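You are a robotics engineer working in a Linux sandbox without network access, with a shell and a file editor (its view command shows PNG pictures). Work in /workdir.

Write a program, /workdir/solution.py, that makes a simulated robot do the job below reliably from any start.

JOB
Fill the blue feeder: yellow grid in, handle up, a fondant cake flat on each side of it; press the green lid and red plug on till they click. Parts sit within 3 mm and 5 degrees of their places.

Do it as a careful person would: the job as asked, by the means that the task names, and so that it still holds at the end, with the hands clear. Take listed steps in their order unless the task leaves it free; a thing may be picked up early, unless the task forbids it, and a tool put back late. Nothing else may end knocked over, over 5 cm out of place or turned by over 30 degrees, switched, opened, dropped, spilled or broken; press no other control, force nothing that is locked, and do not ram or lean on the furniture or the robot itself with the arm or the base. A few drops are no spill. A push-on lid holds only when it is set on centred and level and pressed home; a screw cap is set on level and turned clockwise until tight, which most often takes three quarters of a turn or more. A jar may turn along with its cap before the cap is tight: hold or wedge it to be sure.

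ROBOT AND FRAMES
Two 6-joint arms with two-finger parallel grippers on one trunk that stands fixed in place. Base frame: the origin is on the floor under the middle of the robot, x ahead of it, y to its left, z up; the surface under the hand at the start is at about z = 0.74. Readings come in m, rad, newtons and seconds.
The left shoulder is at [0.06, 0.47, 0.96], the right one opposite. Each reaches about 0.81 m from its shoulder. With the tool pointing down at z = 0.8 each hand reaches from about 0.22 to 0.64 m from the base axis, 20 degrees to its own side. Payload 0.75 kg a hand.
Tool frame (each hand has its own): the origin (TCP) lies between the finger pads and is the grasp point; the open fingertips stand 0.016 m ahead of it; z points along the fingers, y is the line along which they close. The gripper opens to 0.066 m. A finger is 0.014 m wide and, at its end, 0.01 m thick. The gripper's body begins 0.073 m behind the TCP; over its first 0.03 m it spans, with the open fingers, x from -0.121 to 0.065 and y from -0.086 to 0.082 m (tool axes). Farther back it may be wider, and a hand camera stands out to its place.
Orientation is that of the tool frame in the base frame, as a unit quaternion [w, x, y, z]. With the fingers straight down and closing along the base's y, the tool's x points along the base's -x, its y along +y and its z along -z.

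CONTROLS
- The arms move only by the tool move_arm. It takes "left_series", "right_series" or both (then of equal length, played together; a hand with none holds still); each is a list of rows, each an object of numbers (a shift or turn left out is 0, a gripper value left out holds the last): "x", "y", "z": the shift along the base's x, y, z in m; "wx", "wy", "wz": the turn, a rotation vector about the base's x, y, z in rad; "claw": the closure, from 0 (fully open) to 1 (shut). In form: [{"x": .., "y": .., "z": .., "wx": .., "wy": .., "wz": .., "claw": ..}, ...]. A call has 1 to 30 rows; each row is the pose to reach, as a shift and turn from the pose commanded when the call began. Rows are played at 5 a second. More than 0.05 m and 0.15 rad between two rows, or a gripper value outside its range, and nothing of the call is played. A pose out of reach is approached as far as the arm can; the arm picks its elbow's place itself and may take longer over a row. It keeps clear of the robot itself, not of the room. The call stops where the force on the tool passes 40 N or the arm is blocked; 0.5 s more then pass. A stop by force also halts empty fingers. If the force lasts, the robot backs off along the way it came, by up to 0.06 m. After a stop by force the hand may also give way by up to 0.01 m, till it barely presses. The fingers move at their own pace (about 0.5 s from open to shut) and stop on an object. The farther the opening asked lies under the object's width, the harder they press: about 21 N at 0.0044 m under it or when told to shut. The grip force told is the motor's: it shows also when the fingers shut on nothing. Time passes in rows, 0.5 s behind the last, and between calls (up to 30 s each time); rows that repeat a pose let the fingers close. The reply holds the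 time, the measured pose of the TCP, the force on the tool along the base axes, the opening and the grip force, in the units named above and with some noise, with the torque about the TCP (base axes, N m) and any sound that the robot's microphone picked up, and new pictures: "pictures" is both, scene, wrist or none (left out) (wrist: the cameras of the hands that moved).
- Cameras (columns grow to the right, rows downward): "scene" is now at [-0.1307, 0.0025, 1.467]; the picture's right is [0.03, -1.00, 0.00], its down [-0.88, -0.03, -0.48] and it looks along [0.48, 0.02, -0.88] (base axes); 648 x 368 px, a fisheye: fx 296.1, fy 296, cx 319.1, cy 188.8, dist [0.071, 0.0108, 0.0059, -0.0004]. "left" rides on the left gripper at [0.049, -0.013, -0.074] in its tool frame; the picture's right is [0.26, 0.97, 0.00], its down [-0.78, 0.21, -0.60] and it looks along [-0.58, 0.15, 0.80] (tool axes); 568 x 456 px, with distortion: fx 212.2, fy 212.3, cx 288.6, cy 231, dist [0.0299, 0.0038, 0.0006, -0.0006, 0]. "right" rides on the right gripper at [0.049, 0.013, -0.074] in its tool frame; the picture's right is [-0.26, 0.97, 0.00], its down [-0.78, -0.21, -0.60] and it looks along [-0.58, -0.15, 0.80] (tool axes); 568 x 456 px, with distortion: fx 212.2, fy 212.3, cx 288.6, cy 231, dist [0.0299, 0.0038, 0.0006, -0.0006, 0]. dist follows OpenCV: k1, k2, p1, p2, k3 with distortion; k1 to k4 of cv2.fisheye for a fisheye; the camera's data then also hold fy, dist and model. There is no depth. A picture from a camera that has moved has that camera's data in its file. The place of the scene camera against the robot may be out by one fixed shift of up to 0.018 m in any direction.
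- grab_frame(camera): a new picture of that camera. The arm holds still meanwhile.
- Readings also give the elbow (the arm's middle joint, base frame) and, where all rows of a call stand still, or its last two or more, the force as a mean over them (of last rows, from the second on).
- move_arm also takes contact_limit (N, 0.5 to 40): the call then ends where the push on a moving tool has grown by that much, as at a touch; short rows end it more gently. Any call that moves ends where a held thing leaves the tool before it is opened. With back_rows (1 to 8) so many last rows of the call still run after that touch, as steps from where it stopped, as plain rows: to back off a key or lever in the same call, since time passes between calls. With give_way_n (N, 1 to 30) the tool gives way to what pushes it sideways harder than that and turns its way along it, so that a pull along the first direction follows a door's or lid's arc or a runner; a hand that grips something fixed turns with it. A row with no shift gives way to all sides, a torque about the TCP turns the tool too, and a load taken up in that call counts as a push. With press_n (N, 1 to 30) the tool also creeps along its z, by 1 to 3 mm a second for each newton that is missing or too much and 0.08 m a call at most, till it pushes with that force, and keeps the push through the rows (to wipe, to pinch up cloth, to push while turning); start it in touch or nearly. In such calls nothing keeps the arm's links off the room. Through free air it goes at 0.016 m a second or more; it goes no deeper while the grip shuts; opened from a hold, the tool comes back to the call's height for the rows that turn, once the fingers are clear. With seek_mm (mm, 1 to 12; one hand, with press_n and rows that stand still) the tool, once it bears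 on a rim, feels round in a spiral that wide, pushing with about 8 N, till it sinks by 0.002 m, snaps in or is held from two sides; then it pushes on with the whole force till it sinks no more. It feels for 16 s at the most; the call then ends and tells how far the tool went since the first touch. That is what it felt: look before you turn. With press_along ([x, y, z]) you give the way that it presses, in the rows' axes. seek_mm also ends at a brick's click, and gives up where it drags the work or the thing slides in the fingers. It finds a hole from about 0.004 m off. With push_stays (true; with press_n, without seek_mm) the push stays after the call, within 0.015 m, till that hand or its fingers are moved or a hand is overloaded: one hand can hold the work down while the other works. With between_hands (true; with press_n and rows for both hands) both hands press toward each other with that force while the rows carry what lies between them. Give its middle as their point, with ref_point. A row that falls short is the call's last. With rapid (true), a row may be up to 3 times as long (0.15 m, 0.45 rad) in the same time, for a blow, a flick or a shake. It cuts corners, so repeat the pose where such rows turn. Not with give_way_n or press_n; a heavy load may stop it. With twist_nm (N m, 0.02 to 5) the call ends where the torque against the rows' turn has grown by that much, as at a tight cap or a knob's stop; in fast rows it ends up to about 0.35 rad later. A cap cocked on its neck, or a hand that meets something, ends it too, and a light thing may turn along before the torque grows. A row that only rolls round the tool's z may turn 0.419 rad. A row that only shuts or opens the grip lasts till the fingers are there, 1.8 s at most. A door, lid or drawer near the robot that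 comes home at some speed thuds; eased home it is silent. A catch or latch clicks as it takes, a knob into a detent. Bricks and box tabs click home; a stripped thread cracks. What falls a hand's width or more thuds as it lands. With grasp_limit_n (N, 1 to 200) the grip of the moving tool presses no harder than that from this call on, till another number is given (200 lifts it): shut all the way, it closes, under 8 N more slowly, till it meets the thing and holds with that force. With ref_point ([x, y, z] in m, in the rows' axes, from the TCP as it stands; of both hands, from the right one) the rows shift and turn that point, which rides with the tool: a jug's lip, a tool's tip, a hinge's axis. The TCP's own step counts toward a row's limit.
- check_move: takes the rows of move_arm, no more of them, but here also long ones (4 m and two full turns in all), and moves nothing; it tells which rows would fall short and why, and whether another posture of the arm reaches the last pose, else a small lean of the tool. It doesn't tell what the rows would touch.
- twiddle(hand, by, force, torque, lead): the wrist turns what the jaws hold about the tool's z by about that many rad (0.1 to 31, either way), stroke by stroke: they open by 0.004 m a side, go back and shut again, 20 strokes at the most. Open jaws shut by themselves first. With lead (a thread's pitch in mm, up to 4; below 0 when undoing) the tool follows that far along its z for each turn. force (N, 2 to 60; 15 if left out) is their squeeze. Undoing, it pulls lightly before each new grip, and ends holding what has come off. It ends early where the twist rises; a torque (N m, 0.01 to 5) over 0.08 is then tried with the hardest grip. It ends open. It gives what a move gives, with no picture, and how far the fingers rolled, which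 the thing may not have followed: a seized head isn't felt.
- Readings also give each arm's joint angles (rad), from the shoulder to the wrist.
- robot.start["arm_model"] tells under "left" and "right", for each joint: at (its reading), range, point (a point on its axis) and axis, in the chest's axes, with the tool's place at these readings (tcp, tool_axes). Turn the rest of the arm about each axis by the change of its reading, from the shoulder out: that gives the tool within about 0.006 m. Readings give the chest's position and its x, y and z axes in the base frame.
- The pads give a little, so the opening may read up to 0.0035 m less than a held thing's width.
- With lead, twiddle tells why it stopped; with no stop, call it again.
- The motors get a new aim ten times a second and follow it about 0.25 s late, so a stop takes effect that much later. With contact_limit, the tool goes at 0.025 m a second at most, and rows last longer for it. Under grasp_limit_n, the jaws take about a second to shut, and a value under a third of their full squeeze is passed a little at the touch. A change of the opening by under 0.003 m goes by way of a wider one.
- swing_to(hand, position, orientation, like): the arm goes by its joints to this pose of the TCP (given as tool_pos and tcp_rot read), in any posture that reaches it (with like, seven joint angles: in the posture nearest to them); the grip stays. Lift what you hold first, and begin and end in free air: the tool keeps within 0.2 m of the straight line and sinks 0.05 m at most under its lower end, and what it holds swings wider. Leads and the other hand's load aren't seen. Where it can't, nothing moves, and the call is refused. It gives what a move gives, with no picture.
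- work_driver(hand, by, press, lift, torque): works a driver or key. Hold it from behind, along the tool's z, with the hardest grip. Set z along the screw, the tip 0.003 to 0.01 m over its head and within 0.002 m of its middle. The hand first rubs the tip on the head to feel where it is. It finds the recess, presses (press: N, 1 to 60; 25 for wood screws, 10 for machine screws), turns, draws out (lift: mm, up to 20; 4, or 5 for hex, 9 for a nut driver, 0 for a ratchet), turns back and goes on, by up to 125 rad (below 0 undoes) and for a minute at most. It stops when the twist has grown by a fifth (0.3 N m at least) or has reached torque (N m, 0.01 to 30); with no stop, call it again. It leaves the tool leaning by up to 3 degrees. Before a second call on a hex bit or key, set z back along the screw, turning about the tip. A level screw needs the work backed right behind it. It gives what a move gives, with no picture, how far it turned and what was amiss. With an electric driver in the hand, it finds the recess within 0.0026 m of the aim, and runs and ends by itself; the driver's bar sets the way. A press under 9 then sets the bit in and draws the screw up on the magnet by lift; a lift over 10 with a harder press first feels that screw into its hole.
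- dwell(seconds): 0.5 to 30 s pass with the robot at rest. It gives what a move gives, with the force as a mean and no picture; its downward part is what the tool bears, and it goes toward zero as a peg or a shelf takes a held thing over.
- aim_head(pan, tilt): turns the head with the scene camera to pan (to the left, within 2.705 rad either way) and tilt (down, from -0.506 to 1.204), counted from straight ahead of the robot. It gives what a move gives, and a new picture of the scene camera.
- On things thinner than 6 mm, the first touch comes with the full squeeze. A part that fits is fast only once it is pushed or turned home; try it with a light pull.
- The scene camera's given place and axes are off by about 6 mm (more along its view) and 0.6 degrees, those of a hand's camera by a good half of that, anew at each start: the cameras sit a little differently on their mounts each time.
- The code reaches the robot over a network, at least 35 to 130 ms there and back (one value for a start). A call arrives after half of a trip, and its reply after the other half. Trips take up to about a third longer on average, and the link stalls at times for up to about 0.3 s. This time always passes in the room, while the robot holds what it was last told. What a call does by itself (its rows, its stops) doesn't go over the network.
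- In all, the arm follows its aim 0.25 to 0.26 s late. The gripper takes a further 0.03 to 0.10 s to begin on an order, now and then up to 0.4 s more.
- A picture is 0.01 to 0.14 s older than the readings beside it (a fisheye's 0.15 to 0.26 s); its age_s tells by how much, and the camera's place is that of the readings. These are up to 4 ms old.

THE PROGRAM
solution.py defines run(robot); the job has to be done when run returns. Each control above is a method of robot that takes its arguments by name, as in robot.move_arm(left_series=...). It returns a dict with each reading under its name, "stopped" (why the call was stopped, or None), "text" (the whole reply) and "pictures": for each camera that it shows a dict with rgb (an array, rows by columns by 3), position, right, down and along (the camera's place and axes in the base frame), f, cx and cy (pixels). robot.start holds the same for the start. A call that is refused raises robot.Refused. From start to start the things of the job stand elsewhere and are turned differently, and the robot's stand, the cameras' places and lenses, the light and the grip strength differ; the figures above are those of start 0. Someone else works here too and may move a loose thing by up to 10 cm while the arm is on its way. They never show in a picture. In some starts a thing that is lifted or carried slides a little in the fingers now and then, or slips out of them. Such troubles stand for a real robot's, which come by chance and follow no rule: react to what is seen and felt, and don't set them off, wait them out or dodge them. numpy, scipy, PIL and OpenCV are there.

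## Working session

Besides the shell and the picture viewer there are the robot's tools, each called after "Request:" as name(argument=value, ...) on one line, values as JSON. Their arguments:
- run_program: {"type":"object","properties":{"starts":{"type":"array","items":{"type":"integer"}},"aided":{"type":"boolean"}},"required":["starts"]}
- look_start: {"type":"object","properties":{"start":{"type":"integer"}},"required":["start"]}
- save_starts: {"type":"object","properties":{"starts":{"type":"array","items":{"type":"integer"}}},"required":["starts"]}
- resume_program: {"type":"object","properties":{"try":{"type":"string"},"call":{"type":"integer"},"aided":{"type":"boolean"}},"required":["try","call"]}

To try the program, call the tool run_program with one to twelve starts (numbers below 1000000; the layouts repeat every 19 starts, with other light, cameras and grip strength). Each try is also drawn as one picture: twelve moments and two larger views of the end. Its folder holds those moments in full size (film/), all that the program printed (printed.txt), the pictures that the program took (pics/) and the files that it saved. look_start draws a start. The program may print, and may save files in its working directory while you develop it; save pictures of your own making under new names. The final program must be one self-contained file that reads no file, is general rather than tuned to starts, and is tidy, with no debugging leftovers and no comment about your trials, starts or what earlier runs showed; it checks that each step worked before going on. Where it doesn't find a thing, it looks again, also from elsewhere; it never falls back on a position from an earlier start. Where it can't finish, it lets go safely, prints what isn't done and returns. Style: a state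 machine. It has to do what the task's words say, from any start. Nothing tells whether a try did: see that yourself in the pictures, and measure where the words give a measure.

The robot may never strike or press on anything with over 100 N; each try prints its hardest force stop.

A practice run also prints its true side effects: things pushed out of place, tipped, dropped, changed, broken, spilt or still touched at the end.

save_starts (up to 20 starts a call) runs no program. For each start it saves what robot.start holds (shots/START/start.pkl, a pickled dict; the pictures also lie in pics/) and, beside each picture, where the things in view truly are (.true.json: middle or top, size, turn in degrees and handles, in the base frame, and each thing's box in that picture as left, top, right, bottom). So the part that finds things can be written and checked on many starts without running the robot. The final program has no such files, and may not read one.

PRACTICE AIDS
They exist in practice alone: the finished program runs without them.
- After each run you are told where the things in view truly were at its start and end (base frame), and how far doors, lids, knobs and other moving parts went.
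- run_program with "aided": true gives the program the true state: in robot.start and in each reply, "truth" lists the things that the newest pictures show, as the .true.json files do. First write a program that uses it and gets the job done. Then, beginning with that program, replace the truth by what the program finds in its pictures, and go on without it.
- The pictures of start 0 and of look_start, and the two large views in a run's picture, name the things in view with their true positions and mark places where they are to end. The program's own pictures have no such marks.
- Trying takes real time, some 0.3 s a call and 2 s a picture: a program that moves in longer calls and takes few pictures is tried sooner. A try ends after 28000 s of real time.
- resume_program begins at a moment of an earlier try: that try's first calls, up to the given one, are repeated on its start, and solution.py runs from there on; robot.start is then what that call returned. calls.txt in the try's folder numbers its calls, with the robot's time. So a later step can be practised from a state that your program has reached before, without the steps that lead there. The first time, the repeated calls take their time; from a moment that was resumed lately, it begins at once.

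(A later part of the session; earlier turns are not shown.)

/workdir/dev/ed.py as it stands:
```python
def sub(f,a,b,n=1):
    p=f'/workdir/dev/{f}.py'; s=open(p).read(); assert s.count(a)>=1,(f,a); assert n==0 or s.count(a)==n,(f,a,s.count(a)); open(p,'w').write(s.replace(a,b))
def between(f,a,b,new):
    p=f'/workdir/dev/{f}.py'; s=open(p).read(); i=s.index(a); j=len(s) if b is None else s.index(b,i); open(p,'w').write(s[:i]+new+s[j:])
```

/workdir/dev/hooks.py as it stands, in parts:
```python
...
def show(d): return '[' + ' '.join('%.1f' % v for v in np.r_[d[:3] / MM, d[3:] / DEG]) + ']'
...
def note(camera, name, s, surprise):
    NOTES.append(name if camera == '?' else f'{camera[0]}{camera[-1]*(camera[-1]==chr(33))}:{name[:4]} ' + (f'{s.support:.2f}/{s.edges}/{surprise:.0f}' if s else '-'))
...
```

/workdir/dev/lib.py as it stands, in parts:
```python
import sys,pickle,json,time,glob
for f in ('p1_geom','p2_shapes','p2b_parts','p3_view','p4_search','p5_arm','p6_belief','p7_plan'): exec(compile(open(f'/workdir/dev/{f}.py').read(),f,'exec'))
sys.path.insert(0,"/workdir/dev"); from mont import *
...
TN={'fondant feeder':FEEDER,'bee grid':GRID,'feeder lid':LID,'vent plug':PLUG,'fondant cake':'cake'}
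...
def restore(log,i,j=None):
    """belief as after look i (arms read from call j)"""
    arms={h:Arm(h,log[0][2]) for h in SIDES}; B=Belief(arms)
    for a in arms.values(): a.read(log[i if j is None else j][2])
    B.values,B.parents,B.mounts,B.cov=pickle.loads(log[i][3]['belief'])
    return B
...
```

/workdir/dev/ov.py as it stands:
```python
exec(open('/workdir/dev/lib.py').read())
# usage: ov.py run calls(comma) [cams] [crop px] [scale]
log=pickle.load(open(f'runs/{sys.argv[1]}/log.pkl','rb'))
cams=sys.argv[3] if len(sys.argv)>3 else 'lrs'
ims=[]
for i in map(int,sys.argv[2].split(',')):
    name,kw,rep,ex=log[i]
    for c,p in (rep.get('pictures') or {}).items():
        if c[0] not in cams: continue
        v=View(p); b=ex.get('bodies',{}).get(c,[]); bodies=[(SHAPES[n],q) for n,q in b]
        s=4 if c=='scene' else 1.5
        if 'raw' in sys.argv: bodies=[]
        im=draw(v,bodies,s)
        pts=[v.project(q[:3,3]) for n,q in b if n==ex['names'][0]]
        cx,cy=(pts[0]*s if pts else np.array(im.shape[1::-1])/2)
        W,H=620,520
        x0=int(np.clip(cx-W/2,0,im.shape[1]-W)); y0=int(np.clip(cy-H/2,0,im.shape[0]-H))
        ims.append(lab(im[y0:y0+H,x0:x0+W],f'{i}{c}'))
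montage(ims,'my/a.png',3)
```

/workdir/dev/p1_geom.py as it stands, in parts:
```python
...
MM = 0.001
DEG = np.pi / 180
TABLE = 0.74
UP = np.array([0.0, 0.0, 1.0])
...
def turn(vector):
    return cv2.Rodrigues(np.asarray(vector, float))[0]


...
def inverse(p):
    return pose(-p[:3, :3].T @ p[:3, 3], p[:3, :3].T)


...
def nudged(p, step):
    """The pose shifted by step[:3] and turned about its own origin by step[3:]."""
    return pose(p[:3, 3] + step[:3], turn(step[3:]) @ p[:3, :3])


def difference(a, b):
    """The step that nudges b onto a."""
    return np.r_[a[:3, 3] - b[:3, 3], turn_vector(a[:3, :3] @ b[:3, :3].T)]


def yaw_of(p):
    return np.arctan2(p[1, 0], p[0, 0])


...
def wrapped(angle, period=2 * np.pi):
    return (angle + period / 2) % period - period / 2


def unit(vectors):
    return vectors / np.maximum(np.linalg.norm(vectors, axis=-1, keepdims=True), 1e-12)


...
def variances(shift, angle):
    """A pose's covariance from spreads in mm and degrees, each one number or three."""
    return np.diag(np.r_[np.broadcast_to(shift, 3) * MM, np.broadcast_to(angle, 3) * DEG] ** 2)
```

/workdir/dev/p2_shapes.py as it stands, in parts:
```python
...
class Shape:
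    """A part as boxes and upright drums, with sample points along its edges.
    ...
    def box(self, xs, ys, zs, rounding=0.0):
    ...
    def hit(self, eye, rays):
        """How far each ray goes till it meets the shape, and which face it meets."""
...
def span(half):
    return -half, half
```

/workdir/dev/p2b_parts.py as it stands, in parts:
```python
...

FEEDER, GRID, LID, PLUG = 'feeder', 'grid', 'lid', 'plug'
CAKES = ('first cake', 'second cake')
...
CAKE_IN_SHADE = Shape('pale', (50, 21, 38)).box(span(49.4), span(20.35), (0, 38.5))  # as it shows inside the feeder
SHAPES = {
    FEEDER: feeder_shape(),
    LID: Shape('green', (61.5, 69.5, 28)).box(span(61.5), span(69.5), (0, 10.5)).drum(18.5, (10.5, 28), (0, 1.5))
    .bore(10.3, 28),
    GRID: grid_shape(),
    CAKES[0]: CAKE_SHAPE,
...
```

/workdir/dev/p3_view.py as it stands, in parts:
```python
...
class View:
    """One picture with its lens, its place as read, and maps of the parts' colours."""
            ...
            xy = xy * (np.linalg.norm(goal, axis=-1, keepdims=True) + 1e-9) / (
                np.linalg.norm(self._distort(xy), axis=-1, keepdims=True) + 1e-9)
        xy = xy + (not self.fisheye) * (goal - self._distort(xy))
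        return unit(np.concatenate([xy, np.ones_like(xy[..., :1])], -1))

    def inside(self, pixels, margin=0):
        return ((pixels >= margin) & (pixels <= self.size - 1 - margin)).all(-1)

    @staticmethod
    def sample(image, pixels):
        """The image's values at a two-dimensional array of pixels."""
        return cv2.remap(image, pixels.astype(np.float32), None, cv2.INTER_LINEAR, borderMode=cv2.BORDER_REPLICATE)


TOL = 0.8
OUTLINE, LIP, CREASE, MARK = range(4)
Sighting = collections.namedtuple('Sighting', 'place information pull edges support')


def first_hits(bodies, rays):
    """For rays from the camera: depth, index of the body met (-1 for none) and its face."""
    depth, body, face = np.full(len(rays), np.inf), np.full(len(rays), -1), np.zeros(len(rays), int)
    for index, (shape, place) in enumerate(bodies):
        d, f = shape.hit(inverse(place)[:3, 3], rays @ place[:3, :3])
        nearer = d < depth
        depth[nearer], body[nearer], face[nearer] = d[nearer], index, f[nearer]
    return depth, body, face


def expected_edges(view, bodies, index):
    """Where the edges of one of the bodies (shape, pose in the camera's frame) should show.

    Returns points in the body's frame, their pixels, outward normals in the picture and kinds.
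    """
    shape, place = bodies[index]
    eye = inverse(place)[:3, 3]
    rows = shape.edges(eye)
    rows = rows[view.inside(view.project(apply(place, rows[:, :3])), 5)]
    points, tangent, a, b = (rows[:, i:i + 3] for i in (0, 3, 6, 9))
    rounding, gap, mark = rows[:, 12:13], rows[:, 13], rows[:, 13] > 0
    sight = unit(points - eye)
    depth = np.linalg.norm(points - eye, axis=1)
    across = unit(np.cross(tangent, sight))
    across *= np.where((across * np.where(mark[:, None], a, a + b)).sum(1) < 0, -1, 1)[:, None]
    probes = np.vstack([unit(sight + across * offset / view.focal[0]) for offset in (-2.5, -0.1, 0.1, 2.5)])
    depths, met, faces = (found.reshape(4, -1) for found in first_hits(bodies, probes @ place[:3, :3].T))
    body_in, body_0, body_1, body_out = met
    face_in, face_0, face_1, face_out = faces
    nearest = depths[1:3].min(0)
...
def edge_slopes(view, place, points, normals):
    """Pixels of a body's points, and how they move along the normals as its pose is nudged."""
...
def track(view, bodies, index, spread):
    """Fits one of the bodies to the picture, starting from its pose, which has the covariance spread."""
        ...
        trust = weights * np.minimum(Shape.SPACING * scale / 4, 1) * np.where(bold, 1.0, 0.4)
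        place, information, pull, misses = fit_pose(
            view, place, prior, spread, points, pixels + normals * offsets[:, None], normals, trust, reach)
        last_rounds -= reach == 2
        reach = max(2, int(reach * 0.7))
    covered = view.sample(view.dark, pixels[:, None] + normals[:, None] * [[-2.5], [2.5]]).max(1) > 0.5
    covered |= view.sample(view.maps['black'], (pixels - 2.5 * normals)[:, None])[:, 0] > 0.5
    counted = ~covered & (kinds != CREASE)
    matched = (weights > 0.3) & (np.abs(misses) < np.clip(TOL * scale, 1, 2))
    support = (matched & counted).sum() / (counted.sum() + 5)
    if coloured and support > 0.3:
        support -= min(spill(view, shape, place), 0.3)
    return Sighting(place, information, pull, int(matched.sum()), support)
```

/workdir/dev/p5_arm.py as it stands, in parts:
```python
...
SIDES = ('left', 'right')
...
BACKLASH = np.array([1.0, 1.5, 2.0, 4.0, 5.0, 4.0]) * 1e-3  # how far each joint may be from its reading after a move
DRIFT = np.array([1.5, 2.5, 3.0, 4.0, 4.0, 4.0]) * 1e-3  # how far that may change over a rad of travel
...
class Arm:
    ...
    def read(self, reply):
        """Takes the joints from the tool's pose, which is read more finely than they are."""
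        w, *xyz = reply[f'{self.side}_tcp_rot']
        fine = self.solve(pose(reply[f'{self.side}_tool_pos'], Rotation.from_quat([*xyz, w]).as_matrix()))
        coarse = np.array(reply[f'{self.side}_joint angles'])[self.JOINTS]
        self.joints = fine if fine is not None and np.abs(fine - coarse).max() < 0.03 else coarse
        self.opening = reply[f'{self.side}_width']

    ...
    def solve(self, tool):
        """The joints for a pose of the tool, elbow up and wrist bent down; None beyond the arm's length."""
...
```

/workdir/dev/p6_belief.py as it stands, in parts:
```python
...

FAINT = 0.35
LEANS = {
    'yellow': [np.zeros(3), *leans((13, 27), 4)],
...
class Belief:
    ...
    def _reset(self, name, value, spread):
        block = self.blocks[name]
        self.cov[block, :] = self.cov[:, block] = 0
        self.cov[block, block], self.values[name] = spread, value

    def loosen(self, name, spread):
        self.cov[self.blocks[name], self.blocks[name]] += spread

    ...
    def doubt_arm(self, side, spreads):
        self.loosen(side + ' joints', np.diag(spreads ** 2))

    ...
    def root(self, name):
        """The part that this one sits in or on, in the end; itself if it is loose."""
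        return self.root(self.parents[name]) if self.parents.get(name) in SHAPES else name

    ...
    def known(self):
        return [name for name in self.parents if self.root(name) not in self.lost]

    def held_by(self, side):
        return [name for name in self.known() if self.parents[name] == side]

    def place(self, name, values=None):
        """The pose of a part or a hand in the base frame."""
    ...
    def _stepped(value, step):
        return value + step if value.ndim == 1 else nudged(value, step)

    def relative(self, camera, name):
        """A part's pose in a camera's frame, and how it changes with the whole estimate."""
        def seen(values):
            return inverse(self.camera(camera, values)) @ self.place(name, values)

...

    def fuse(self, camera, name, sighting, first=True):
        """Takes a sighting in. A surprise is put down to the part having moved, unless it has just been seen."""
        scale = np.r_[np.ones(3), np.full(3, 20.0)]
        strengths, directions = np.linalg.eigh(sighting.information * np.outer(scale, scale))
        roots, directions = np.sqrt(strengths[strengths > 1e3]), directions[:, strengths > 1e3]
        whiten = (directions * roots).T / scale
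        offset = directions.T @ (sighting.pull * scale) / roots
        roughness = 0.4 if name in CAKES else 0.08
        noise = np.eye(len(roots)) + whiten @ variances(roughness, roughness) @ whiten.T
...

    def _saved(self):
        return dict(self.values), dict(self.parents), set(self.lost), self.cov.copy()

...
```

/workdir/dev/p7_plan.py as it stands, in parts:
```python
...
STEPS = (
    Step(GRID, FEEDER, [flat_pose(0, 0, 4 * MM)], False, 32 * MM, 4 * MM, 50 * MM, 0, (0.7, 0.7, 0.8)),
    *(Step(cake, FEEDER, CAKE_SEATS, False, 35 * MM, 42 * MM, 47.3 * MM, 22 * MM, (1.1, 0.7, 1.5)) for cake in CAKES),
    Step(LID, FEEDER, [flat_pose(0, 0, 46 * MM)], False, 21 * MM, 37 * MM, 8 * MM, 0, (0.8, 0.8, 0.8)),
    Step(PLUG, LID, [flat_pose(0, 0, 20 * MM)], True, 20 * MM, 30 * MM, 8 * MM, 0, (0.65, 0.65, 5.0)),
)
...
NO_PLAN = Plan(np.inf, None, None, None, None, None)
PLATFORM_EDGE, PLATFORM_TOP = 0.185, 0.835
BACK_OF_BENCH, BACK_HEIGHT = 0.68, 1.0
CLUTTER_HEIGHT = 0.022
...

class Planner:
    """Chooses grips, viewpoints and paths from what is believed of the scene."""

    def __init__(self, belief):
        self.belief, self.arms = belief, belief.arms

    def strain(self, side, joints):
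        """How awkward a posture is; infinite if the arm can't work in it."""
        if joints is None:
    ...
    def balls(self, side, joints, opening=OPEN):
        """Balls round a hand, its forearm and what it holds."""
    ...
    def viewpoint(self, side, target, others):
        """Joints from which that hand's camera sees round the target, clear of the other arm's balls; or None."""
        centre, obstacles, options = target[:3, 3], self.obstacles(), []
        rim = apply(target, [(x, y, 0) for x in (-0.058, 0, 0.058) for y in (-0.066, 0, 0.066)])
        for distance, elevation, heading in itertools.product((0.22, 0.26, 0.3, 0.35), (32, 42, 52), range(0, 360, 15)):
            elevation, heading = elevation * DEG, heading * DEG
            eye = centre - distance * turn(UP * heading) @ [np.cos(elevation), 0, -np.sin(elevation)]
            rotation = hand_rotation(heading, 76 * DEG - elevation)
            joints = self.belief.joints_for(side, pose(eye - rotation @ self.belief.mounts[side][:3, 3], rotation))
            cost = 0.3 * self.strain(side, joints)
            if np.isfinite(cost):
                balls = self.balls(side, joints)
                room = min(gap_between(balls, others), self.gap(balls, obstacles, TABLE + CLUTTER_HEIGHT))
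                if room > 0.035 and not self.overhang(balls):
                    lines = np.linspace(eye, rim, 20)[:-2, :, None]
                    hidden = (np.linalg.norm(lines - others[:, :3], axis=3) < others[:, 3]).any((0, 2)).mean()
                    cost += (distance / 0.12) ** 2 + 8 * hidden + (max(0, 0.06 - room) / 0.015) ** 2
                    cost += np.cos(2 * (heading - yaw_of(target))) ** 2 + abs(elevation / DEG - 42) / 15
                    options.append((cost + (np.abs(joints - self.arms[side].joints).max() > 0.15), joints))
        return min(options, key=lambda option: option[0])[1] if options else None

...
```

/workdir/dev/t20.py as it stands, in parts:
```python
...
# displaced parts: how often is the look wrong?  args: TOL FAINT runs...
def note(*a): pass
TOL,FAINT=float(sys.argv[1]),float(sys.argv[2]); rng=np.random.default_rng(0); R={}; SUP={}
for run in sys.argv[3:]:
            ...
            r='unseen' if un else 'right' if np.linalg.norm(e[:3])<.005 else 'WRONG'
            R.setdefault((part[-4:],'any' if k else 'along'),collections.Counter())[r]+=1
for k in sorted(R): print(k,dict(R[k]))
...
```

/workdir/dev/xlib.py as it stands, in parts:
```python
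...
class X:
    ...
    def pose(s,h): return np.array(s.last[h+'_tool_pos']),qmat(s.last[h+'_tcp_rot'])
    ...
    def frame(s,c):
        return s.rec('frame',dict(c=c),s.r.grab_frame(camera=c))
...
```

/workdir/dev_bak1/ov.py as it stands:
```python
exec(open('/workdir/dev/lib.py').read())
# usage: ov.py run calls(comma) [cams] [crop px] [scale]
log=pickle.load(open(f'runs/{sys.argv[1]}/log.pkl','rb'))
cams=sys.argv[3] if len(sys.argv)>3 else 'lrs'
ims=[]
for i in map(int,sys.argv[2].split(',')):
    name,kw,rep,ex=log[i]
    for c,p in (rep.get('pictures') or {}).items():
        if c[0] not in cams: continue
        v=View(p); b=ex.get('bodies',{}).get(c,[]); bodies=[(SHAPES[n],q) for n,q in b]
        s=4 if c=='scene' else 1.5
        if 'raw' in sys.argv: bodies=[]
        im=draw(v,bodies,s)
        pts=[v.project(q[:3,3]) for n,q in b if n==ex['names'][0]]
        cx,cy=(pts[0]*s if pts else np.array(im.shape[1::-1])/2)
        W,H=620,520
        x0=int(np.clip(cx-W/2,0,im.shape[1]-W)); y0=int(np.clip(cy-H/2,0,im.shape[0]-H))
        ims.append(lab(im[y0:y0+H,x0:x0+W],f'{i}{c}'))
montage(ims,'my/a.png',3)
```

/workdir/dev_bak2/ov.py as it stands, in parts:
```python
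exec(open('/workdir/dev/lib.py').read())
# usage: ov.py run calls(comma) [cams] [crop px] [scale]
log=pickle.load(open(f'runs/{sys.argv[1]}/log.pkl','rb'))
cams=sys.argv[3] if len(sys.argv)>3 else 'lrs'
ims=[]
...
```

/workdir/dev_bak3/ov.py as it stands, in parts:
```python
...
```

```bash
cd /workdir; cp -r dev dev_bak7; cat dev/ed.py; cat > /tmp/e1.py <<'E'
exec(open('/workdir/dev/ed.py').read())
sub('p2b_parts',"FEEDER, GRID, LID, PLUG =","PLATFORM_EDGE, PLATFORM_TOP = 0.185, 0.835  # the robot's own platform, in front of which the table begins\nPLATFORM = Shape('black').box((-300, PLATFORM_EDGE / MM), span(600), (700, PLATFORM_TOP / MM))\nFEEDER, GRID, LID, PLUG =")
sub('p7_plan',"PLATFORM_EDGE, PLATFORM_TOP = 0.185, 0.835\n","")
sub('p3_view',"TOL = 0.8\n","")
sub('p3_view',"""    matched = (weights > 0.3) & (np.abs(misses) < np.clip(TOL * scale, 1, 2))
    support = (matched & counted).sum() / (counted.sum() + 5)
""","""    matched = (weights > 0.3) & (np.abs(misses) < np.clip(0.8 * scale, 1, 2))
    support = (matched & counted).sum() / (counted.sum() + 5)
    facing = unit(edge_slopes(view, place, points, normals)[1][:, :3] @ place[:3, :2]) ** 2 * (bold & ~covered)[:, None]
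    lengthwise, crosswise = (matched @ facing + 3 * support) / (facing.sum(0) + 3)
    support = min(support, CAP * lengthwise, CAP * crosswise)
""")
sub('p3_view',"OUTLINE, LIP, CREASE, MARK = range(4)","CAP = 2\nOUTLINE, LIP, CREASE, MARK = range(4)")
sub('p6_belief',"FAINT = 0.35\n","FAINT, FAIR, CLEAR = 0.35, 0.5, 0.72  # how much of a part's outline a picture bears out\nSURPRISING = 30  # the squared distance of a sighting from what is believed, in spreads\nLARGE_PARTS = (FEEDER, GRID, LID)\n")
between('p6_belief',"    def fuse(self","    def _saved(self",'''    @staticmethod
    def _as_measurement(name, sighting):
        """Rows that turn a pose's error into independent measures, the sighting's own error in them, and their noise."""
        scale = np.r_[np.ones(3), np.full(3, 20.0)]
        strengths, directions = np.linalg.eigh(sighting.information * np.outer(scale, scale))
        roots, directions = np.sqrt(strengths[strengths > 1e3]), directions[:, strengths > 1e3]
        rows, roughness = (directions * roots).T / scale, 0.4 if name in CAKES else 0.08
        noise = np.eye(len(roots)) + rows @ variances(roughness, roughness) @ rows.T
        return rows, directions.T @ (sighting.pull * scale) / roots, noise

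    def surprise(self, camera, name, sighting):
        rows, offset, noise = self._as_measurement(name, sighting)
        here, slopes = self.relative(camera, name)
        miss, slopes = rows @ difference(here, sighting.place) + offset, rows @ slopes
        return miss @ np.linalg.solve(slopes @ self.cov @ slopes.T + noise, miss)

    def fuse(self, camera, name, sighting, first=True):
        """Takes a sighting in. A surprise is put down to the part having moved, unless it has just been seen."""
        self.surprised = self.surprise(camera, name, sighting)  #dev
        if self.surprise(camera, name, sighting) > SURPRISING:
            leeway = self.leeway(name) * first
            self.cov += leeway
            self.cov += leeway * np.clip(self.surprise(camera, name, sighting) / 2 - 3, 0, 30)
            for side in set(SIDES) & {camera, self.parents[name]}:
                self.doubt_arm(side, DRIFT * (0.5 if first else 1.5))
        rows, offset, noise = self._as_measurement(name, sighting)
        start, step = dict(self.values), np.zeros(len(self.cov))
        for _ in range(3):
            here, slopes = self.relative(camera, name)
            slopes = rows @ slopes
            gain = self.cov @ slopes.T @ np.linalg.inv(slopes @ self.cov @ slopes.T + noise)
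            step = gain @ (slopes @ step - rows @ difference(here, sighting.place) - offset)
            self.values = {key: self._stepped(value, step[self.blocks[key]]) for key, value in start.items()}
        self.cov -= gain @ slopes @ self.cov
        self.cov = (self.cov + self.cov.T) / 2

    def bodies(self, camera):
        """The names of the known parts; and their shapes and poses, then the platform's, in a camera's frame."""
        to_camera, names = inverse(self.camera(camera)), self.known()
        shapes = [CAKE_IN_SHADE if name in CAKES and self.parents[name] == FEEDER else SHAPES[name] for name in names]
        places = [to_camera @ self.place(name) for name in names]
        return names, [*zip(shapes, places), (PLATFORM, to_camera)]

    def sight(self, camera, view, name, thorough=False, least=FAIR):
        """Looks for a part where it is believed to be, then ever farther round there. Returns a sighting or None."""
        names, bodies = self.bodies(camera)
        index, slopes = names.index(name), self.relative(camera, name)[1]
        narrow = slopes @ self.cov @ slopes.T + variances(0.7, 0.4)
        wide = narrow + slopes @ self.leeway(name) @ slopes.T
        shape, expected = bodies[index]
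        searches = [(expected, narrow), (expected, wide)][:1 if least < FAIR else 2]
        if thorough:
            wide = wide + variances(4, 1) * (camera in SIDES and camera != self.parents[name])
            scale = np.r_[np.ones(3), np.full(3, 0.05)]
            sizes, directions = np.linalg.eigh(wide * np.outer(scale, scale))
            searches += [(nudged(expected, directions[:, k] / scale * np.sqrt(sizes[k]) * far), wide)
                         for far in (2, -2, 4, -4) for k in (5, 4, 3)]
        best, to_beat = None, least
        for count, (start, spread) in enumerate(searches):
            bodies[index] = shape, start
            sighting, handicap = track(view, bodies, index, spread), (0, 0.04, 0.12)[min(count, 2)]
            if sighting and sighting.edges > 25 and sighting.support - handicap > to_beat:
                best, to_beat = sighting, sighting.support - handicap
            self.last = sighting  #dev
            if best and best.support > (0.75 if count else 0.9):
                break
        return best

    def sure_sight(self, camera, view, name, thorough, first):
        """Like sight, but passes over a poor match that is also a surprise, and a mere glimpse of a large part."""
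        def clear(found):
            return found is not None and found.support > CLEAR

        def glimpse(found):
            return name in LARGE_PARTS and found.edges < 60

        sighting = self.sight(camera, view, name, thorough)
        if not clear(sighting) and not thorough and name in LARGE_PARTS and camera in SIDES:
            second = self.sight(camera, view, name, True)
            sighting = second if clear(second) and not glimpse(second) else sighting
        if sighting is None or (first and glimpse(sighting)):
            return None
        return sighting if clear(sighting) or self.surprise(camera, name, sighting) < SURPRISING else None

    def observe(self, views, names):
        """Brings the parts up to date from the cameras' views, in their order. Returns those that no camera saw.

        Doubtful sightings count only where there are no better ones to be had.
        """
        unseen = list(names)
        for round_ in range(4):
            pairs = sorted(itertools.product(views, unseen), key=lambda pair: self.parents[pair[1]] != pair[0])
            for camera, name in pairs:
                if round_ < 2:
                    sighting = self.sure_sight(camera, views[camera], name, round_ == 1, name in unseen)
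                else:
                    sighting = self.sight(camera, views[camera], name, least=FAIR if round_ == 2 else FAINT)
                if sighting:
                    self.fuse(camera, name, sighting, name in unseen)
                    unseen = [rest for rest in unseen if rest != name]
                note(camera + '!' * (round_ == 1), name, sighting or self.last, self.surprised if sighting else -1)  #dev
        return unseen

''')
E
python3 /tmp/e1.py; grep -n "bodies(" dev/*.py | grep -v "^dev/t[0-9]\b" | head -20
```

```text
def sub(f,a,b,n=1):
    p=f'/workdir/dev/{f}.py'; s=open(p).read(); assert s.count(a)>=1,(f,a); assert n==0 or s.count(a)==n,(f,a,s.count(a)); open(p,'w').write(s.replace(a,b))
def between(f,a,b,new):
    p=f'/workdir/dev/{f}.py'; s=open(p).read(); i=s.index(a); j=len(s) if b is None else s.index(b,i); open(p,'w').write(s[:i]+new+s[j:])
dev/hooks.py:28:    LOG[-1][3].update(bodies={c: [(n, p) for n, (_, p) in zip(*b.bodies(c))] for c in cameras},
dev/ov3.py:10:    names,bodies=B.bodies(c); k=names.index(part)
dev/p6_belief.py:161:    def bodies(self, camera):
dev/p6_belief.py:170:        names, bodies = self.bodies(camera)
dev/p6_belief.py:302:            eye, others = self.camera(camera), self.bodies(camera)[1]
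dev/t16.py:20:        v=View(rep['pictures'][c],whites[c]); n,bodies=B.bodies(c); k=n.index(FEEDER)
dev/t17.py:20:        v=View(rep['pictures'][c],whites[c]); n,bodies=B.bodies(c); k=n.index(FEEDER)
dev/t20.py:11:        v=View(rep['pictures'][cam],whites[cam]); names,bodies=B.bodies(cam)
```

```bash
cd /workdir; cat > dev/rp2.py <<'E'
exec(open('/workdir/dev/lib.py').read())
# replays all looks of a run in one go; prints estimate minus truth of a part against its host
import os
NOTES=[]
def note(camera,name,s,surprise): NOTES.append(f'{camera[0]}{camera[-1]*(camera[-1]==chr(33))}:{name[:4]} ' + (f'{s.support:.2f}/{s.edges}/{surprise:.0f}' if s else '-'))
exec(os.environ.get('PATCH',''))
HOST={s.part:s.host for s in STEPS}; E={}; LAST=int(os.environ.get('LAST',9999))
for run in [a for a in sys.argv[1:] if a[0]!='-']:
  log=pickle.load(open(f'runs/{run}/log.pkl','rb')); B=None; stirred=set(); state=None
  whites={c:View(p).white for c,p in log[0][2]['pictures'].items()}
  for i,(name,kw,rep,ex) in enumerate(log[:LAST]):
    if B is not None:
        for side,arm in B.arms.items():
            q=arm.joints; arm.read(rep); B.doubt_arm(side,DRIFT*np.sqrt(np.abs(arm.joints-q).max()))
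            if kw.get(side+'_series') and not kw.get('pictures'): stirred.add(side)
    if 'belief' in ex:
      if B is None: B=restore(log,i); B.lost=set(ex['lost'])
      else:
        names=ex['names']; values,parents=pickle.loads(ex['belief'])[:2]
        fresh=state in('locate','choose','recover','survey') or name=='aim_head'
        if name=='aim_head': B._reset('scene',values['scene'],variances(3,.3))
        for n in parents:
            again=(n in names and (fresh or n in B.lost)) or (n in CAKES and n in names and state=='check')
            if B.parents.get(n,0)!=parents[n] or again:
                B.parents[n]=parents[n]; p=parents[n]
                B._reset(n,values[n],variances((1.5,.5,1.5),(1,2,1.5)) if p in SIDES else variances((2.5,2.5,.3),(.3,.3,2)) if n in CAKES or p is None else variances(1.5,(1,1,2)))
                if p in SHAPES: B.loosen(B.root(p),variances((3,3,0),(0,0,2)))
        B.lost=set(ex['lost'])
        B.loosen('scene',variances(.1,.01))
        for s in SIDES: B.doubt_arm(s,BACKLASH*(1 if s in stirred else .15))
        if state=='lower': B.loosen(B.root(names[1]),variances((1.5,1.5,0),(0,0,1))); B.loosen(names[0],variances(.5,1))
        stirred=set(); t0=time.time(); names=[n for n in names if n in B.known()]
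        un=B.observe({c:View(rep['pictures'][c],whites.get(c)) for c in ex['bodies']},names)
        txt='UNSEEN %s'%un if un else ''; pair=[(n,HOST[n]) for n in names if HOST.get(n) in names]
        if pair and B.parents[pair[0][0]] is not None:
            part,host=pair[0]; T=rep.get('truth') or []
            hs=[t for t in T if TN.get(t['name'])==host]; ps=[t for t in T if TN.get(t['name'],'-') in part]
            def rel(P): return (inverse(P[host])@P[part]@pose(UP*{GRID:.0225,LID:.014,PLUG:.0115}.get(part,.019)))[:3,3]
            if hs and ps and part in ex['places']:
                new=rel({n:B.place(n) for n in names}); old=rel(ex['places'])
                h=hs[0]; mine=yaw_of(B.place(host)); yaw=mine+wrapped(h['yaw']*DEG-mine,np.pi)*(host==FEEDER)
                tr=min((turn(-UP*yaw)@(np.array(p['centre'])-h['centre']) for p in ps),key=lambda o:np.hypot(*(o-new)[:2]))
                E.setdefault(part[-4:],[]).append(np.r_[(new-tr)[:2],(old-tr)[:2]]*1e3); txt+=f'new {E[part[-4:]][-1][:2]} old {E[part[-4:]][-1][2:]}'
        if '-v' in sys.argv or un: print(i,state,txt,'  '.join(NOTES)[:200],'%.1fs'%(time.time()-t0))
        NOTES.clear()
    for st,_ in ex.get('states',[]): state=st
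for k,e in E.items(): e=np.array(e); print(k,len(e),'rms new/old',np.sqrt((e**2).mean(0)),'mean',e.mean(0),'max',np.abs(e).max(0))
E
python3 dev/rp2.py 029_start86 -v
```

```text
9 reach  l:grid 0.98/391/0 0.2s
18 reach  l:grid 0.93/350/1 0.2s
21 grasp  l:grid 0.97/314/0 0.1s
24 carry  r:feed 0.84/240/5  s:feed 0.90/182/1  l:feed 0.17/17/-1 3.9s
26 carry new [0.46 0.3 ] old [  2.33 -14.54] l:grid 0.97/315/1  r:grid 0.77/110/5  r:feed 0.95/221/4  s:grid 0.78/114/3  s:feed 0.86/33/0  l:feed 0.00/0/-1 3.1s
32 align new [0.44 0.37] old [  0.68 -13.  ] l:grid 0.97/315/2  r:grid 0.71/122/2  r:feed 0.82/107/1  s:grid 0.70/95/1  s:feed 0.35/8/-1  l:feed 0.73/113/0 3.6s
40 align new [0.16 1.09] old [  0.35 -11.59] l:grid 0.98/316/1  r:grid 0.68/118/0  r:feed 0.90/126/0  s:grid 0.51/63/1  s:feed 0.52/12/-1  l:feed 0.79/112/0 3.2s
55 lower UNSEEN ['grid']new [-0.14  6.1 ] old [0.16 6.19] l:grid 0.02/86/-1  r:grid 0.20/20/-1  r:feed 0.29/140/-1  s:grid 0.53/53/-1  s:feed 0.15/5/-1  l:feed 0.68/132/11  l!:grid 0.02/83/-1  r!:grid 0.16/16/-1  s!:grid 0.00/6/-1  l:grid 0.22/92/-1  r:grid  15.1s
57 recover  l:grid 0.97/281/0 0.1s
59 carry  r:feed 0.97/273/14  s:feed 0.88/63/2  l:feed 0.00/0/-1 1.9s
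61 carry new [-0.2   1.69] old [-1.15  5.09] l:grid 0.97/309/1  r:grid 0.84/160/9  r:feed 0.93/220/4  s:grid 0.75/92/1  s:feed 0.86/55/0  l:feed 0.00/0/-1 2.9s
71 align new [0.74 0.53] old [-0.67  4.77] l:grid 0.98/311/2  r:grid 0.85/173/1  r:feed 0.94/169/2  s:grid 0.79/88/1  s:feed 0.86/48/0  l:feed 0.91/87/9 1.0s
90 lower new [-1.67  3.26] old [-1.36  3.18] l:grid 0.03/73/-1  r:grid 0.44/61/-1  r:feed 0.80/192/87  s:grid 0.48/32/-1  s:feed 0.89/79/4  l:feed 0.49/97/-1  l!:grid 0.03/70/-1  r!:grid 0.60/68/26  s!:grid 0.04/7/-1 11.0s
92 lower new [ 0.41 -0.53] old [ 0.34 -0.69] l:grid 0.91/277/18  r:grid 0.83/48/13  r:feed 0.83/151/21  s:grid 0.17/2/-1  s:feed 0.88/92/2  l:feed 0.92/195/7 1.1s
95 check new [ 0.28 -0.82] old [ 0.38 -0.81] r:feed 0.96/205/20  r:grid 0.88/87/2  s:feed 0.94/121/9  s:grid 0.06/22/-1  l:feed 0.77/199/2  l:grid 0.95/375/2 1.3s
99 approach  l:seco 0.94/93/6 0.1s
101 reach  l:seco 0.83/82/2 0.2s
106 reach  l:seco 0.79/79/0 0.2s
111 locate  r:feed 0.88/193/7  s:feed 0.88/134/2  l:feed 0.91/92/3 0.7s
112 locate  l:feed 0.90/83/4  l:seco 0.89/50/2  r:feed 0.90/197/1  r:seco 0.82/117/5  s:feed 0.86/129/1  s:seco 0.80/95/1 0.9s
115 approach  l:seco 0.86/85/3 0.2s
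117 reach  l:seco 0.88/87/1 0.2s
122 reach  l:seco 0.85/84/1 0.2s
125 grasp  l:seco 0.86/77/0 0.1s
127 carry  r:feed 0.96/222/7  s:feed 0.92/122/1  l:feed 0.70/40/1 1.5s
129 carry new [ 0.57 -0.4 ] old [ 0.86 -0.45] l:seco 0.84/74/1  r:seco 0.75/104/9  r:feed 0.96/170/3  s:seco 0.00/39/-1  s:feed 0.92/60/0  l:feed 0.93/118/5 0.8s
134 align new [ 0.91 -0.43] old [ 1.06 -0.35] l:seco 0.81/71/0  r:seco 0.74/84/2  r:feed 0.93/152/1  s:seco 0.20/27/-1  s:feed 0.77/40/0  l:feed 0.93/126/2 0.9s
144 lower_cake new [ 0.77 -0.42] old [ 0.84 -0.31] l:seco 0.84/73/6  r:seco 0.73/55/0  r:feed 0.97/179/2  s:seco 0.21/8/-1  s:feed 0.59/45/0  l:feed 0.93/152/2 0.9s
147 check new [0.27 0.01] old [4.18 3.27] r:feed 0.85/196/5  r:seco 0.90/45/4  s:feed 0.79/86/26  s:seco 0.79/35/1  l:feed 0.88/225/1  l:seco 0.88/83/5 1.3s
150 mend  r:feed 0.83/164/1  s:feed 0.89/84/8  l:feed 0.95/167/1 0.7s
167 check new [0.35 0.11] old [3.86 9.87] r:feed 0.94/193/0  r:seco 0.88/64/17  s:feed 0.86/98/1  s:seco 0.68/26/0  l:feed 0.88/144/0  l:seco 0.86/61/3 1.3s
169 mend  r:feed 0.96/193/0  s:feed 0.87/86/1  l:feed 0.88/181/0 1.0s
184 check new [ 0.09 -0.31] old [2.58 8.5 ] r:feed 0.97/204/1  r:seco 0.87/75/14  s:feed 0.52/78/1  s:seco 0.56/17/-1  l:feed 0.92/198/0  l:seco 0.55/45/4 1.0s
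188 approach  l:firs 0.86/85/1 0.2s
190 reach  l:firs 0.90/89/1 0.2s
194 reach  l:firs 0.84/83/1 0.2s
199 locate  r:feed 0.95/211/3  s:feed 0.75/117/4  l:feed - 0.4s
200 locate  l:feed -  l:firs 0.92/117/1  r:feed 0.94/214/2  r:firs 0.38/40/-1  s:feed 0.75/118/3  s:firs 0.82/149/1 0.8s
204 approach  l:firs 0.94/93/1 0.1s
206 reach  l:firs 0.90/89/0 0.2s
210 reach  l:firs 0.80/79/0 0.2s
213 grasp  l:firs 0.93/64/1 0.1s
215 carry  r:feed 0.83/124/8  s:feed 0.75/86/1  l:feed 0.82/33/3 0.7s
218 carry new [0.27 0.56] old [-0.16  2.26] l:firs 0.81/71/12  r:firs 0.89/120/3  r:feed 0.94/93/3  s:firs 0.82/40/2  s:feed 0.36/40/-1  l:feed 0.78/97/2 1.1s
224 align new [-0.03  0.07] old [-0.17  1.56] l:firs 0.77/68/0  r:firs 0.63/68/1  r:feed 0.94/89/1  s:firs 0.74/29/0  s:feed 0.35/40/-1  l:feed 0.85/110/2 1.1s
233 lower_cake new [ 0.72 -0.81] old [0.88 0.84] l:firs 0.82/70/2  r:firs 0.72/48/1  r:feed 0.83/80/1  s:firs 0.72/14/-1  s:feed 0.35/42/-1  l:feed 0.85/117/14 2.1s
236 check new [ 1.   -0.39] old [0.92 0.09] r:feed 0.85/127/1  r:firs 0.89/82/0  s:feed 0.60/64/1  s:firs 0.65/15/-1  l:feed 0.80/186/8  l:firs 0.87/87/3 1.2s
239 mend  r:feed 0.90/125/1  s:feed 0.53/60/0  l:feed 0.73/140/3 0.8s
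256 check new [-0.24 -0.91] old [-0.43 -0.34] r:feed 0.88/134/0  r:firs 0.91/81/0  s:feed 0.72/69/1  s:firs 0.70/17/-1  l:feed 0.67/125/3  l:firs 0.85/61/2 3.7s
262 approach  r:lid 0.92/190/13 0.2s
264 approach  r:lid 0.95/193/3 0.1s
266 reach  r:lid 0.92/188/0 0.1s
273 reach  r:lid 0.92/172/1 0.1s
276 grasp  r:lid 0.88/170/0 0.3s
279 carry  l:feed 0.90/281/7  s:feed 0.73/113/0  r:feed 0.89/124/5 0.9s
282 carry new [-1.43  2.1 ] old [1.33 9.86] r:lid 0.85/148/7  l:lid 0.09/78/-1  l:feed 0.77/136/2  s:lid 0.90/133/7  s:feed 0.78/48/0  r:feed - 3.6s
291 align new [-0.29  1.02] old [2.05 0.73] r:lid 0.82/154/4  l:lid 0.79/175/38  l:feed 0.72/103/4  s:lid 0.85/134/1  s:feed 0.93/77/2  r:feed 0.00/0/-1 6.3s
297 align new [-0.44  0.32] old [ 1.29 -0.39] r:lid 0.84/149/3  l:lid 0.80/236/1  l:feed 0.69/122/13  s:lid 0.94/149/1  s:feed 0.87/36/0  r:feed 0.00/0/-1 7.9s
299 align new [-0.74  0.18] old [ 0.98 -0.55] r:lid 0.83/149/2  l:lid 0.73/229/0  l:feed 0.68/104/2  s:lid 0.95/153/1  s:feed 0.86/34/0  r:feed 0.00/0/-1 5.7s
307 lower new [0.47 0.33] old [ 2.98 -0.24] r:lid 0.84/149/11  l:lid 0.85/246/2  l:feed 0.68/95/4  s:lid 0.89/142/1  s:feed 0.22/12/-1  r:feed 0.00/0/-1 5.9s
310 check new [0.81 0.02] old [1.89 0.04] l:feed 0.75/71/34  l:lid 0.86/253/62  s:feed 0.76/18/-1  s:lid 0.89/199/1  r:feed 0.00/0/-1  r:lid 0.95/185/1 6.9s
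314 approach  r:plug 0.89/51/5 0.2s
316 reach  r:plug 0.91/54/2 0.1s
322 reach  r:plug 0.85/56/1 0.2s
325 grasp  r:plug 0.72/52/0 0.2s
327 carry  l:lid 0.89/276/1  s:lid 0.83/209/1  r:lid 0.00/0/-1 1.3s
330 carry new [-0.89 -0.19] old [-0.92 -0.56] r:plug 0.79/51/1  l:plug 0.73/51/1  l:lid 0.89/244/1  s:plug 0.52/20/-1  s:lid 0.68/82/1  r:lid 0.95/139/15 1.3s
337 align new [-0.22  0.08] old [-0.27 -0.1 ] r:plug 0.83/53/1  l:plug 0.86/77/2  l:lid 0.88/212/1  s:plug 0.53/13/-1  s:lid 0.70/79/0  r:lid 0.95/104/3 1.4s
342 lower new [-0.66  0.13] old [-0.67  0.08] r:plug 0.81/53/0  l:plug 0.85/65/1  l:lid 0.90/190/1  s:plug 0.72/14/-1  s:lid 0.68/75/1  r:lid 0.95/95/1 1.2s
347 check new [-0.18  0.07] old [-0.28  0.06] l:lid 0.95/192/1  l:plug 0.82/51/0  s:lid 0.69/107/1  s:plug 0.85/40/0  r:lid 0.97/152/0  r:plug 0.90/46/0 1.2s
grid 9 rms new/old [0.67 2.43 1.05 8.25] mean [ 0.05  1.33  0.12 -2.38] max [ 1.67  6.1   2.33 14.54]
cake 11 rms new/old [0.57 0.48 1.99 4.15] mean [ 0.43 -0.27  1.31  2.27] max [1.   0.91 4.18 9.87]
lid 6 rms new/old [0.79 0.97 1.87 4.05] mean [-0.27  0.66  1.75  1.58] max [1.43 2.1  2.98 9.86]
plug 4 rms new/old [0.57 0.13 0.6  0.29] mean [-0.49  0.02 -0.53 -0.13] max [0.89 0.19 0.92 0.56]
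```

```bash
cd /workdir; python3 - <<'E'
exec(open('/workdir/dev/ed.py').read())
sub('p6_belief',"""        sighting = self.sight(camera, view, name, thorough)
        if not clear(sighting) and not thorough and name in LARGE_PARTS and camera in SIDES:
""","""        sighting, onlooker = self.sight(camera, view, name, thorough), camera in SIDES and not self.held_by(camera)
        if onlooker and name in LARGE_PARTS and not thorough and not clear(sighting):
""")
E
python3 dev/ov.py 029_start86 279,282,310 ls raw
```

```text
(no output)
```

View /workdir/my/a.png

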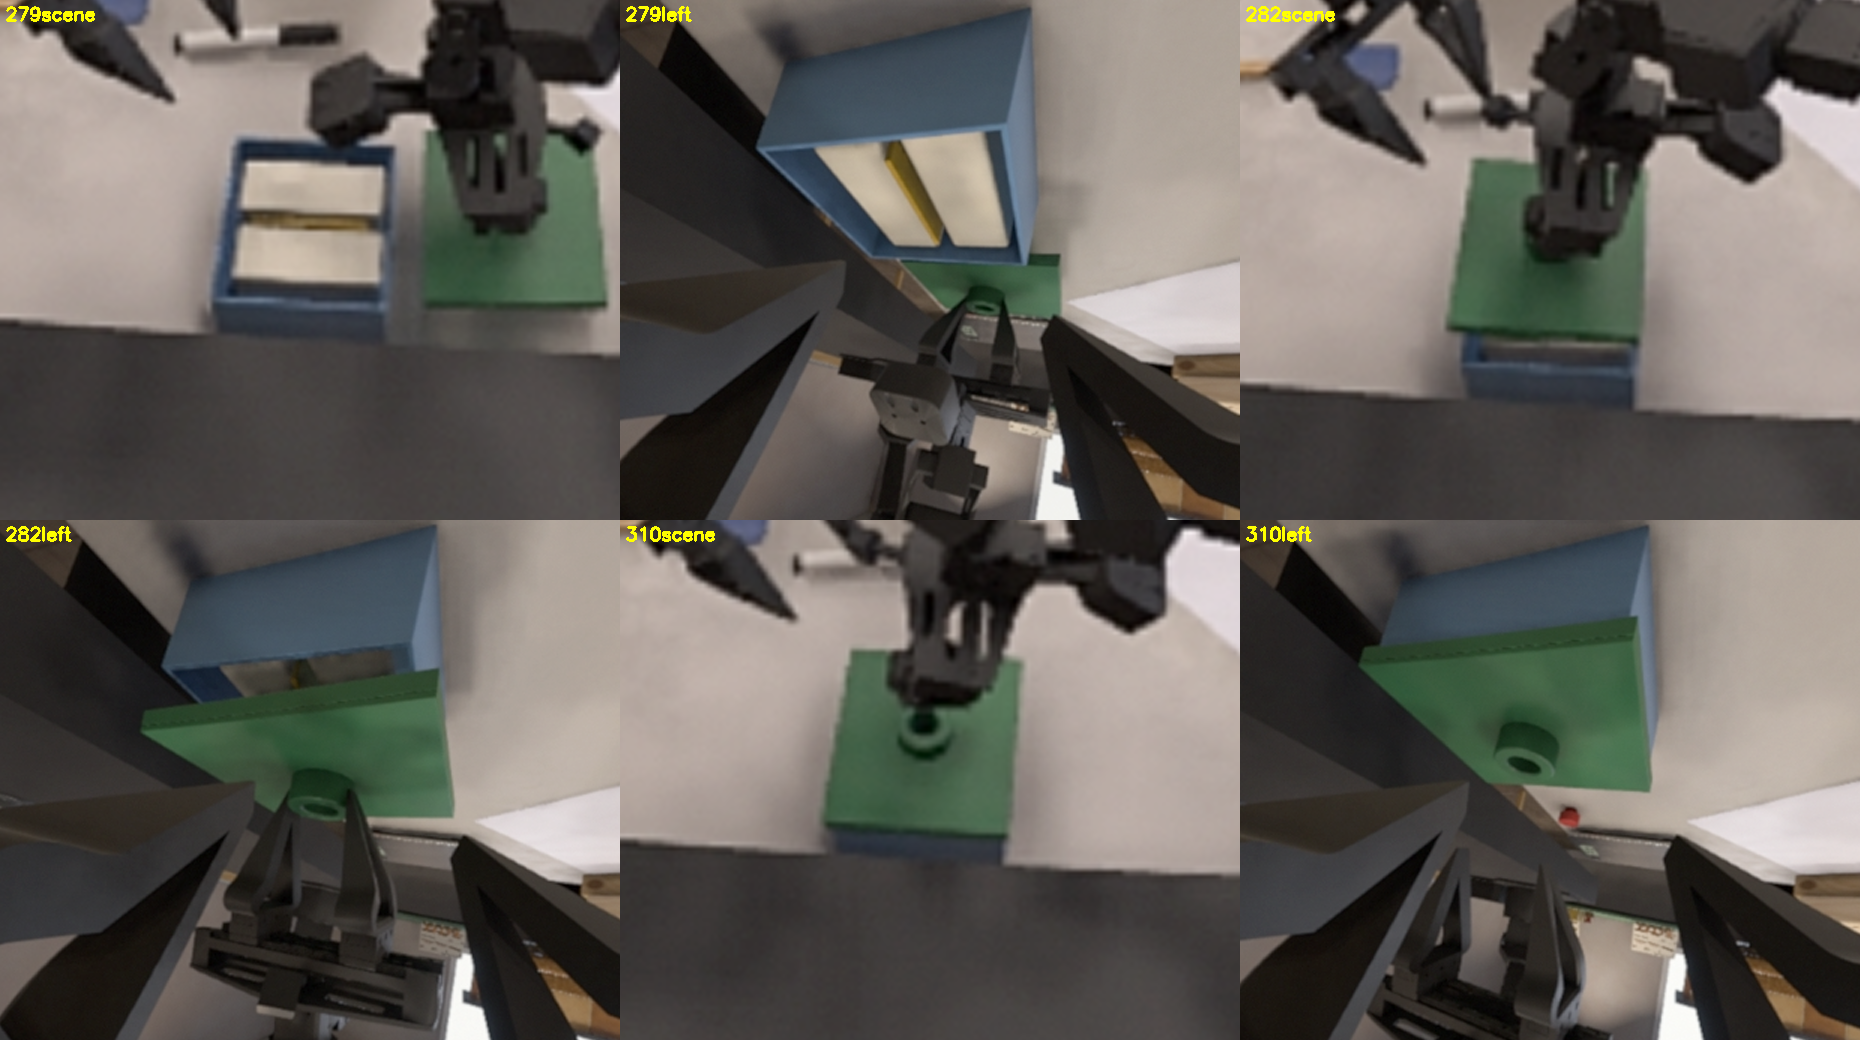

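```bash
cd /workdir; python3 - <<'E'
exec(open('/workdir/dev/ed.py').read())
sub('p7_plan',"""                    lines = np.linspace(eye, rim, 20)[:-2, :, None]
                    hidden = (np.linalg.norm(lines - others[:, :3], axis=3) < others[:, 3]).any((0, 2)).mean()
                    cost += (distance / 0.12) ** 2 + 8 * hidden + (max(0, 0.06 - room) / 0.015) ** 2
""","""                    behind = np.isfinite(PLATFORM.hit(eye, unit(foot - eye))[0]).mean()
                    cost += 8 * (hidden(eye, rim, others) + behind) + 4 * hidden(head, rim, balls)
                    cost += (distance / 0.12) ** 2 + (max(0, 0.06 - room) / 0.015) ** 2
""")
sub('p7_plan',"""        for distance, elevation, heading in itertools.product((0.22""","""        foot, head = rim * [1, 1, 0] + UP * TABLE, self.belief.camera('scene')[:3, 3]
        for distance, elevation, heading in itertools.product((0.22""")
sub('p7_plan',"""class Planner:""",'''def hidden(eye, points, balls):
    """The share of the points that the balls hide from the eye."""
    lines = np.linspace(eye, points, 30)[:-2, :, None]
    return (np.linalg.norm(lines - balls[:, :3], axis=3) < balls[:, 3]).any((0, 2)).mean()


class Planner:''')
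E
sed -i 's/^TOL,FAINT=float/CAP,FAINT=float/' dev/t20.py
(python3 dev/t20.py 100 0.35 029_start85 029_start86 029_start87 > /tmp/a.txt &  python3 dev/t20.py 2 0.35 029_start85 029_start86 029_start87 > /tmp/b.txt; wait); cat /tmp/a.txt; echo; cat /tmp/b.txt
```

```text
('cake', 'along') {'right': 10, 'unseen': 21, 'WRONG': 5}
('cake', 'any') {'unseen': 26, 'right': 8, 'WRONG': 2}
('grid', 'along') {'unseen': 2, 'WRONG': 1, 'right': 6}
('grid', 'any') {'unseen': 7, 'right': 2}
('lid', 'along') {'right': 9, 'unseen': 2}
('lid', 'any') {'unseen': 8, 'right': 3}
('plug', 'along') {'unseen': 6, 'right': 3}
('plug', 'any') {'unseen': 7, 'right': 2}
grid 13 [0.92 0.94 0.97 0.98]
cake 42 [0.77 0.78 0.83 0.86]
lid 14 [0.7  0.73 0.87 0.91]
plug 12 [0.73 0.78 0.85 0.88]

('cake', 'along') {'right': 13, 'unseen': 23}
('cake', 'any') {'unseen': 26, 'right': 8, 'WRONG': 2}
('grid', 'along') {'unseen': 2, 'WRONG': 1, 'right': 6}
('grid', 'any') {'unseen': 7, 'right': 2}
('lid', 'along') {'right': 9, 'unseen': 2}
('lid', 'any') {'unseen': 8, 'right': 3}
('plug', 'along') {'unseen': 6, 'right': 3}
('plug', 'any') {'unseen': 7, 'right': 2}
grid 13 [0.92 0.94 0.97 0.98]
cake 42 [0.77 0.78 0.83 0.86]
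lid 14 [0.7  0.73 0.87 0.91]
plug 12 [0.73 0.78 0.85 0.88]
```

```bash
cd /workdir; python3 - <<'E'
s=open('dev/t20.py').read()
s=s.replace("def note(*a): pass","N=[]\ndef note(c,n,s,u): N.append(f'{c} {s.support:.2f}/{s.edges}/{u:.0f}' if s else '-')")
s=s.replace("            R.setdefault(","            if r=='WRONG': print(run,i,part,show(np.r_[B.camera(cam)[:3,:3]@e[:3],B.camera(cam)[:3,:3]@e[3:]]),round(d*1e3),N)\n            N.clear()\n            R.setdefault(")
s=s.replace("rng=np.random.default_rng(0)","rng=np.random.default_rng(int(__import__('os').environ.get('SEED',0)))")
open('dev/t20.py','w').write(s)
E
(python3 dev/t20.py 2 0.35 029_start85 029_start86 029_start87 > /tmp/a.txt & SEED=1 python3 dev/t20.py 2 0.35 029_start85 029_start86 029_start87 > /tmp/b.txt; wait); cat /tmp/a.txt; echo; cat /tmp/b.txt
```

```text
029_start85 10 grid [1.5 -34.4 -0.0 0.0 0.1 0.0] 77 ['left 0.85/258/1240']
029_start85 120 second cake [-21.1 -2.7 -0.5 0.1 -0.0 0.2] 23 ['left 0.82/50/56']
029_start85 122 second cake [-18.2 -2.1 -0.2 0.1 -0.0 -0.2] 24 ['left 0.13/53/-1', 'left! 0.81/50/299']
('cake', 'along') {'right': 13, 'unseen': 23}
('cake', 'any') {'unseen': 26, 'right': 8, 'WRONG': 2}
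('grid', 'along') {'unseen': 2, 'WRONG': 1, 'right': 6}
('grid', 'any') {'unseen': 7, 'right': 2}
('lid', 'along') {'right': 9, 'unseen': 2}
('lid', 'any') {'unseen': 8, 'right': 3}
('plug', 'along') {'unseen': 6, 'right': 3}
('plug', 'any') {'unseen': 7, 'right': 2}
grid 13 [0.92 0.94 0.97 0.98]
cake 42 [0.77 0.78 0.83 0.86]
lid 14 [0.7  0.73 0.87 0.91]
plug 12 [0.73 0.78 0.85 0.88]

029_start85 122 second cake [-26.7 -2.9 -0.4 -0.0 -0.1 -0.3] 28 ['left 0.13/53/-1', 'left! 0.81/50/45']
('cake', 'along') {'unseen': 24, 'right': 12}
('cake', 'any') {'unseen': 20, 'right': 15, 'WRONG': 1}
('grid', 'along') {'right': 1, 'unseen': 8}
('grid', 'any') {'right': 4, 'unseen': 5}
('lid', 'along') {'right': 8, 'unseen': 3}
('lid', 'any') {'unseen': 4, 'right': 7}
('plug', 'along') {'right': 4, 'unseen': 5}
('plug', 'any') {'unseen': 4, 'right': 5}
grid 13 [0.92 0.94 0.97 0.98]
cake 42 [0.77 0.78 0.83 0.86]
lid 14 [0.7  0.73 0.87 0.91]
plug 12 [0.73 0.78 0.85 0.88]
```

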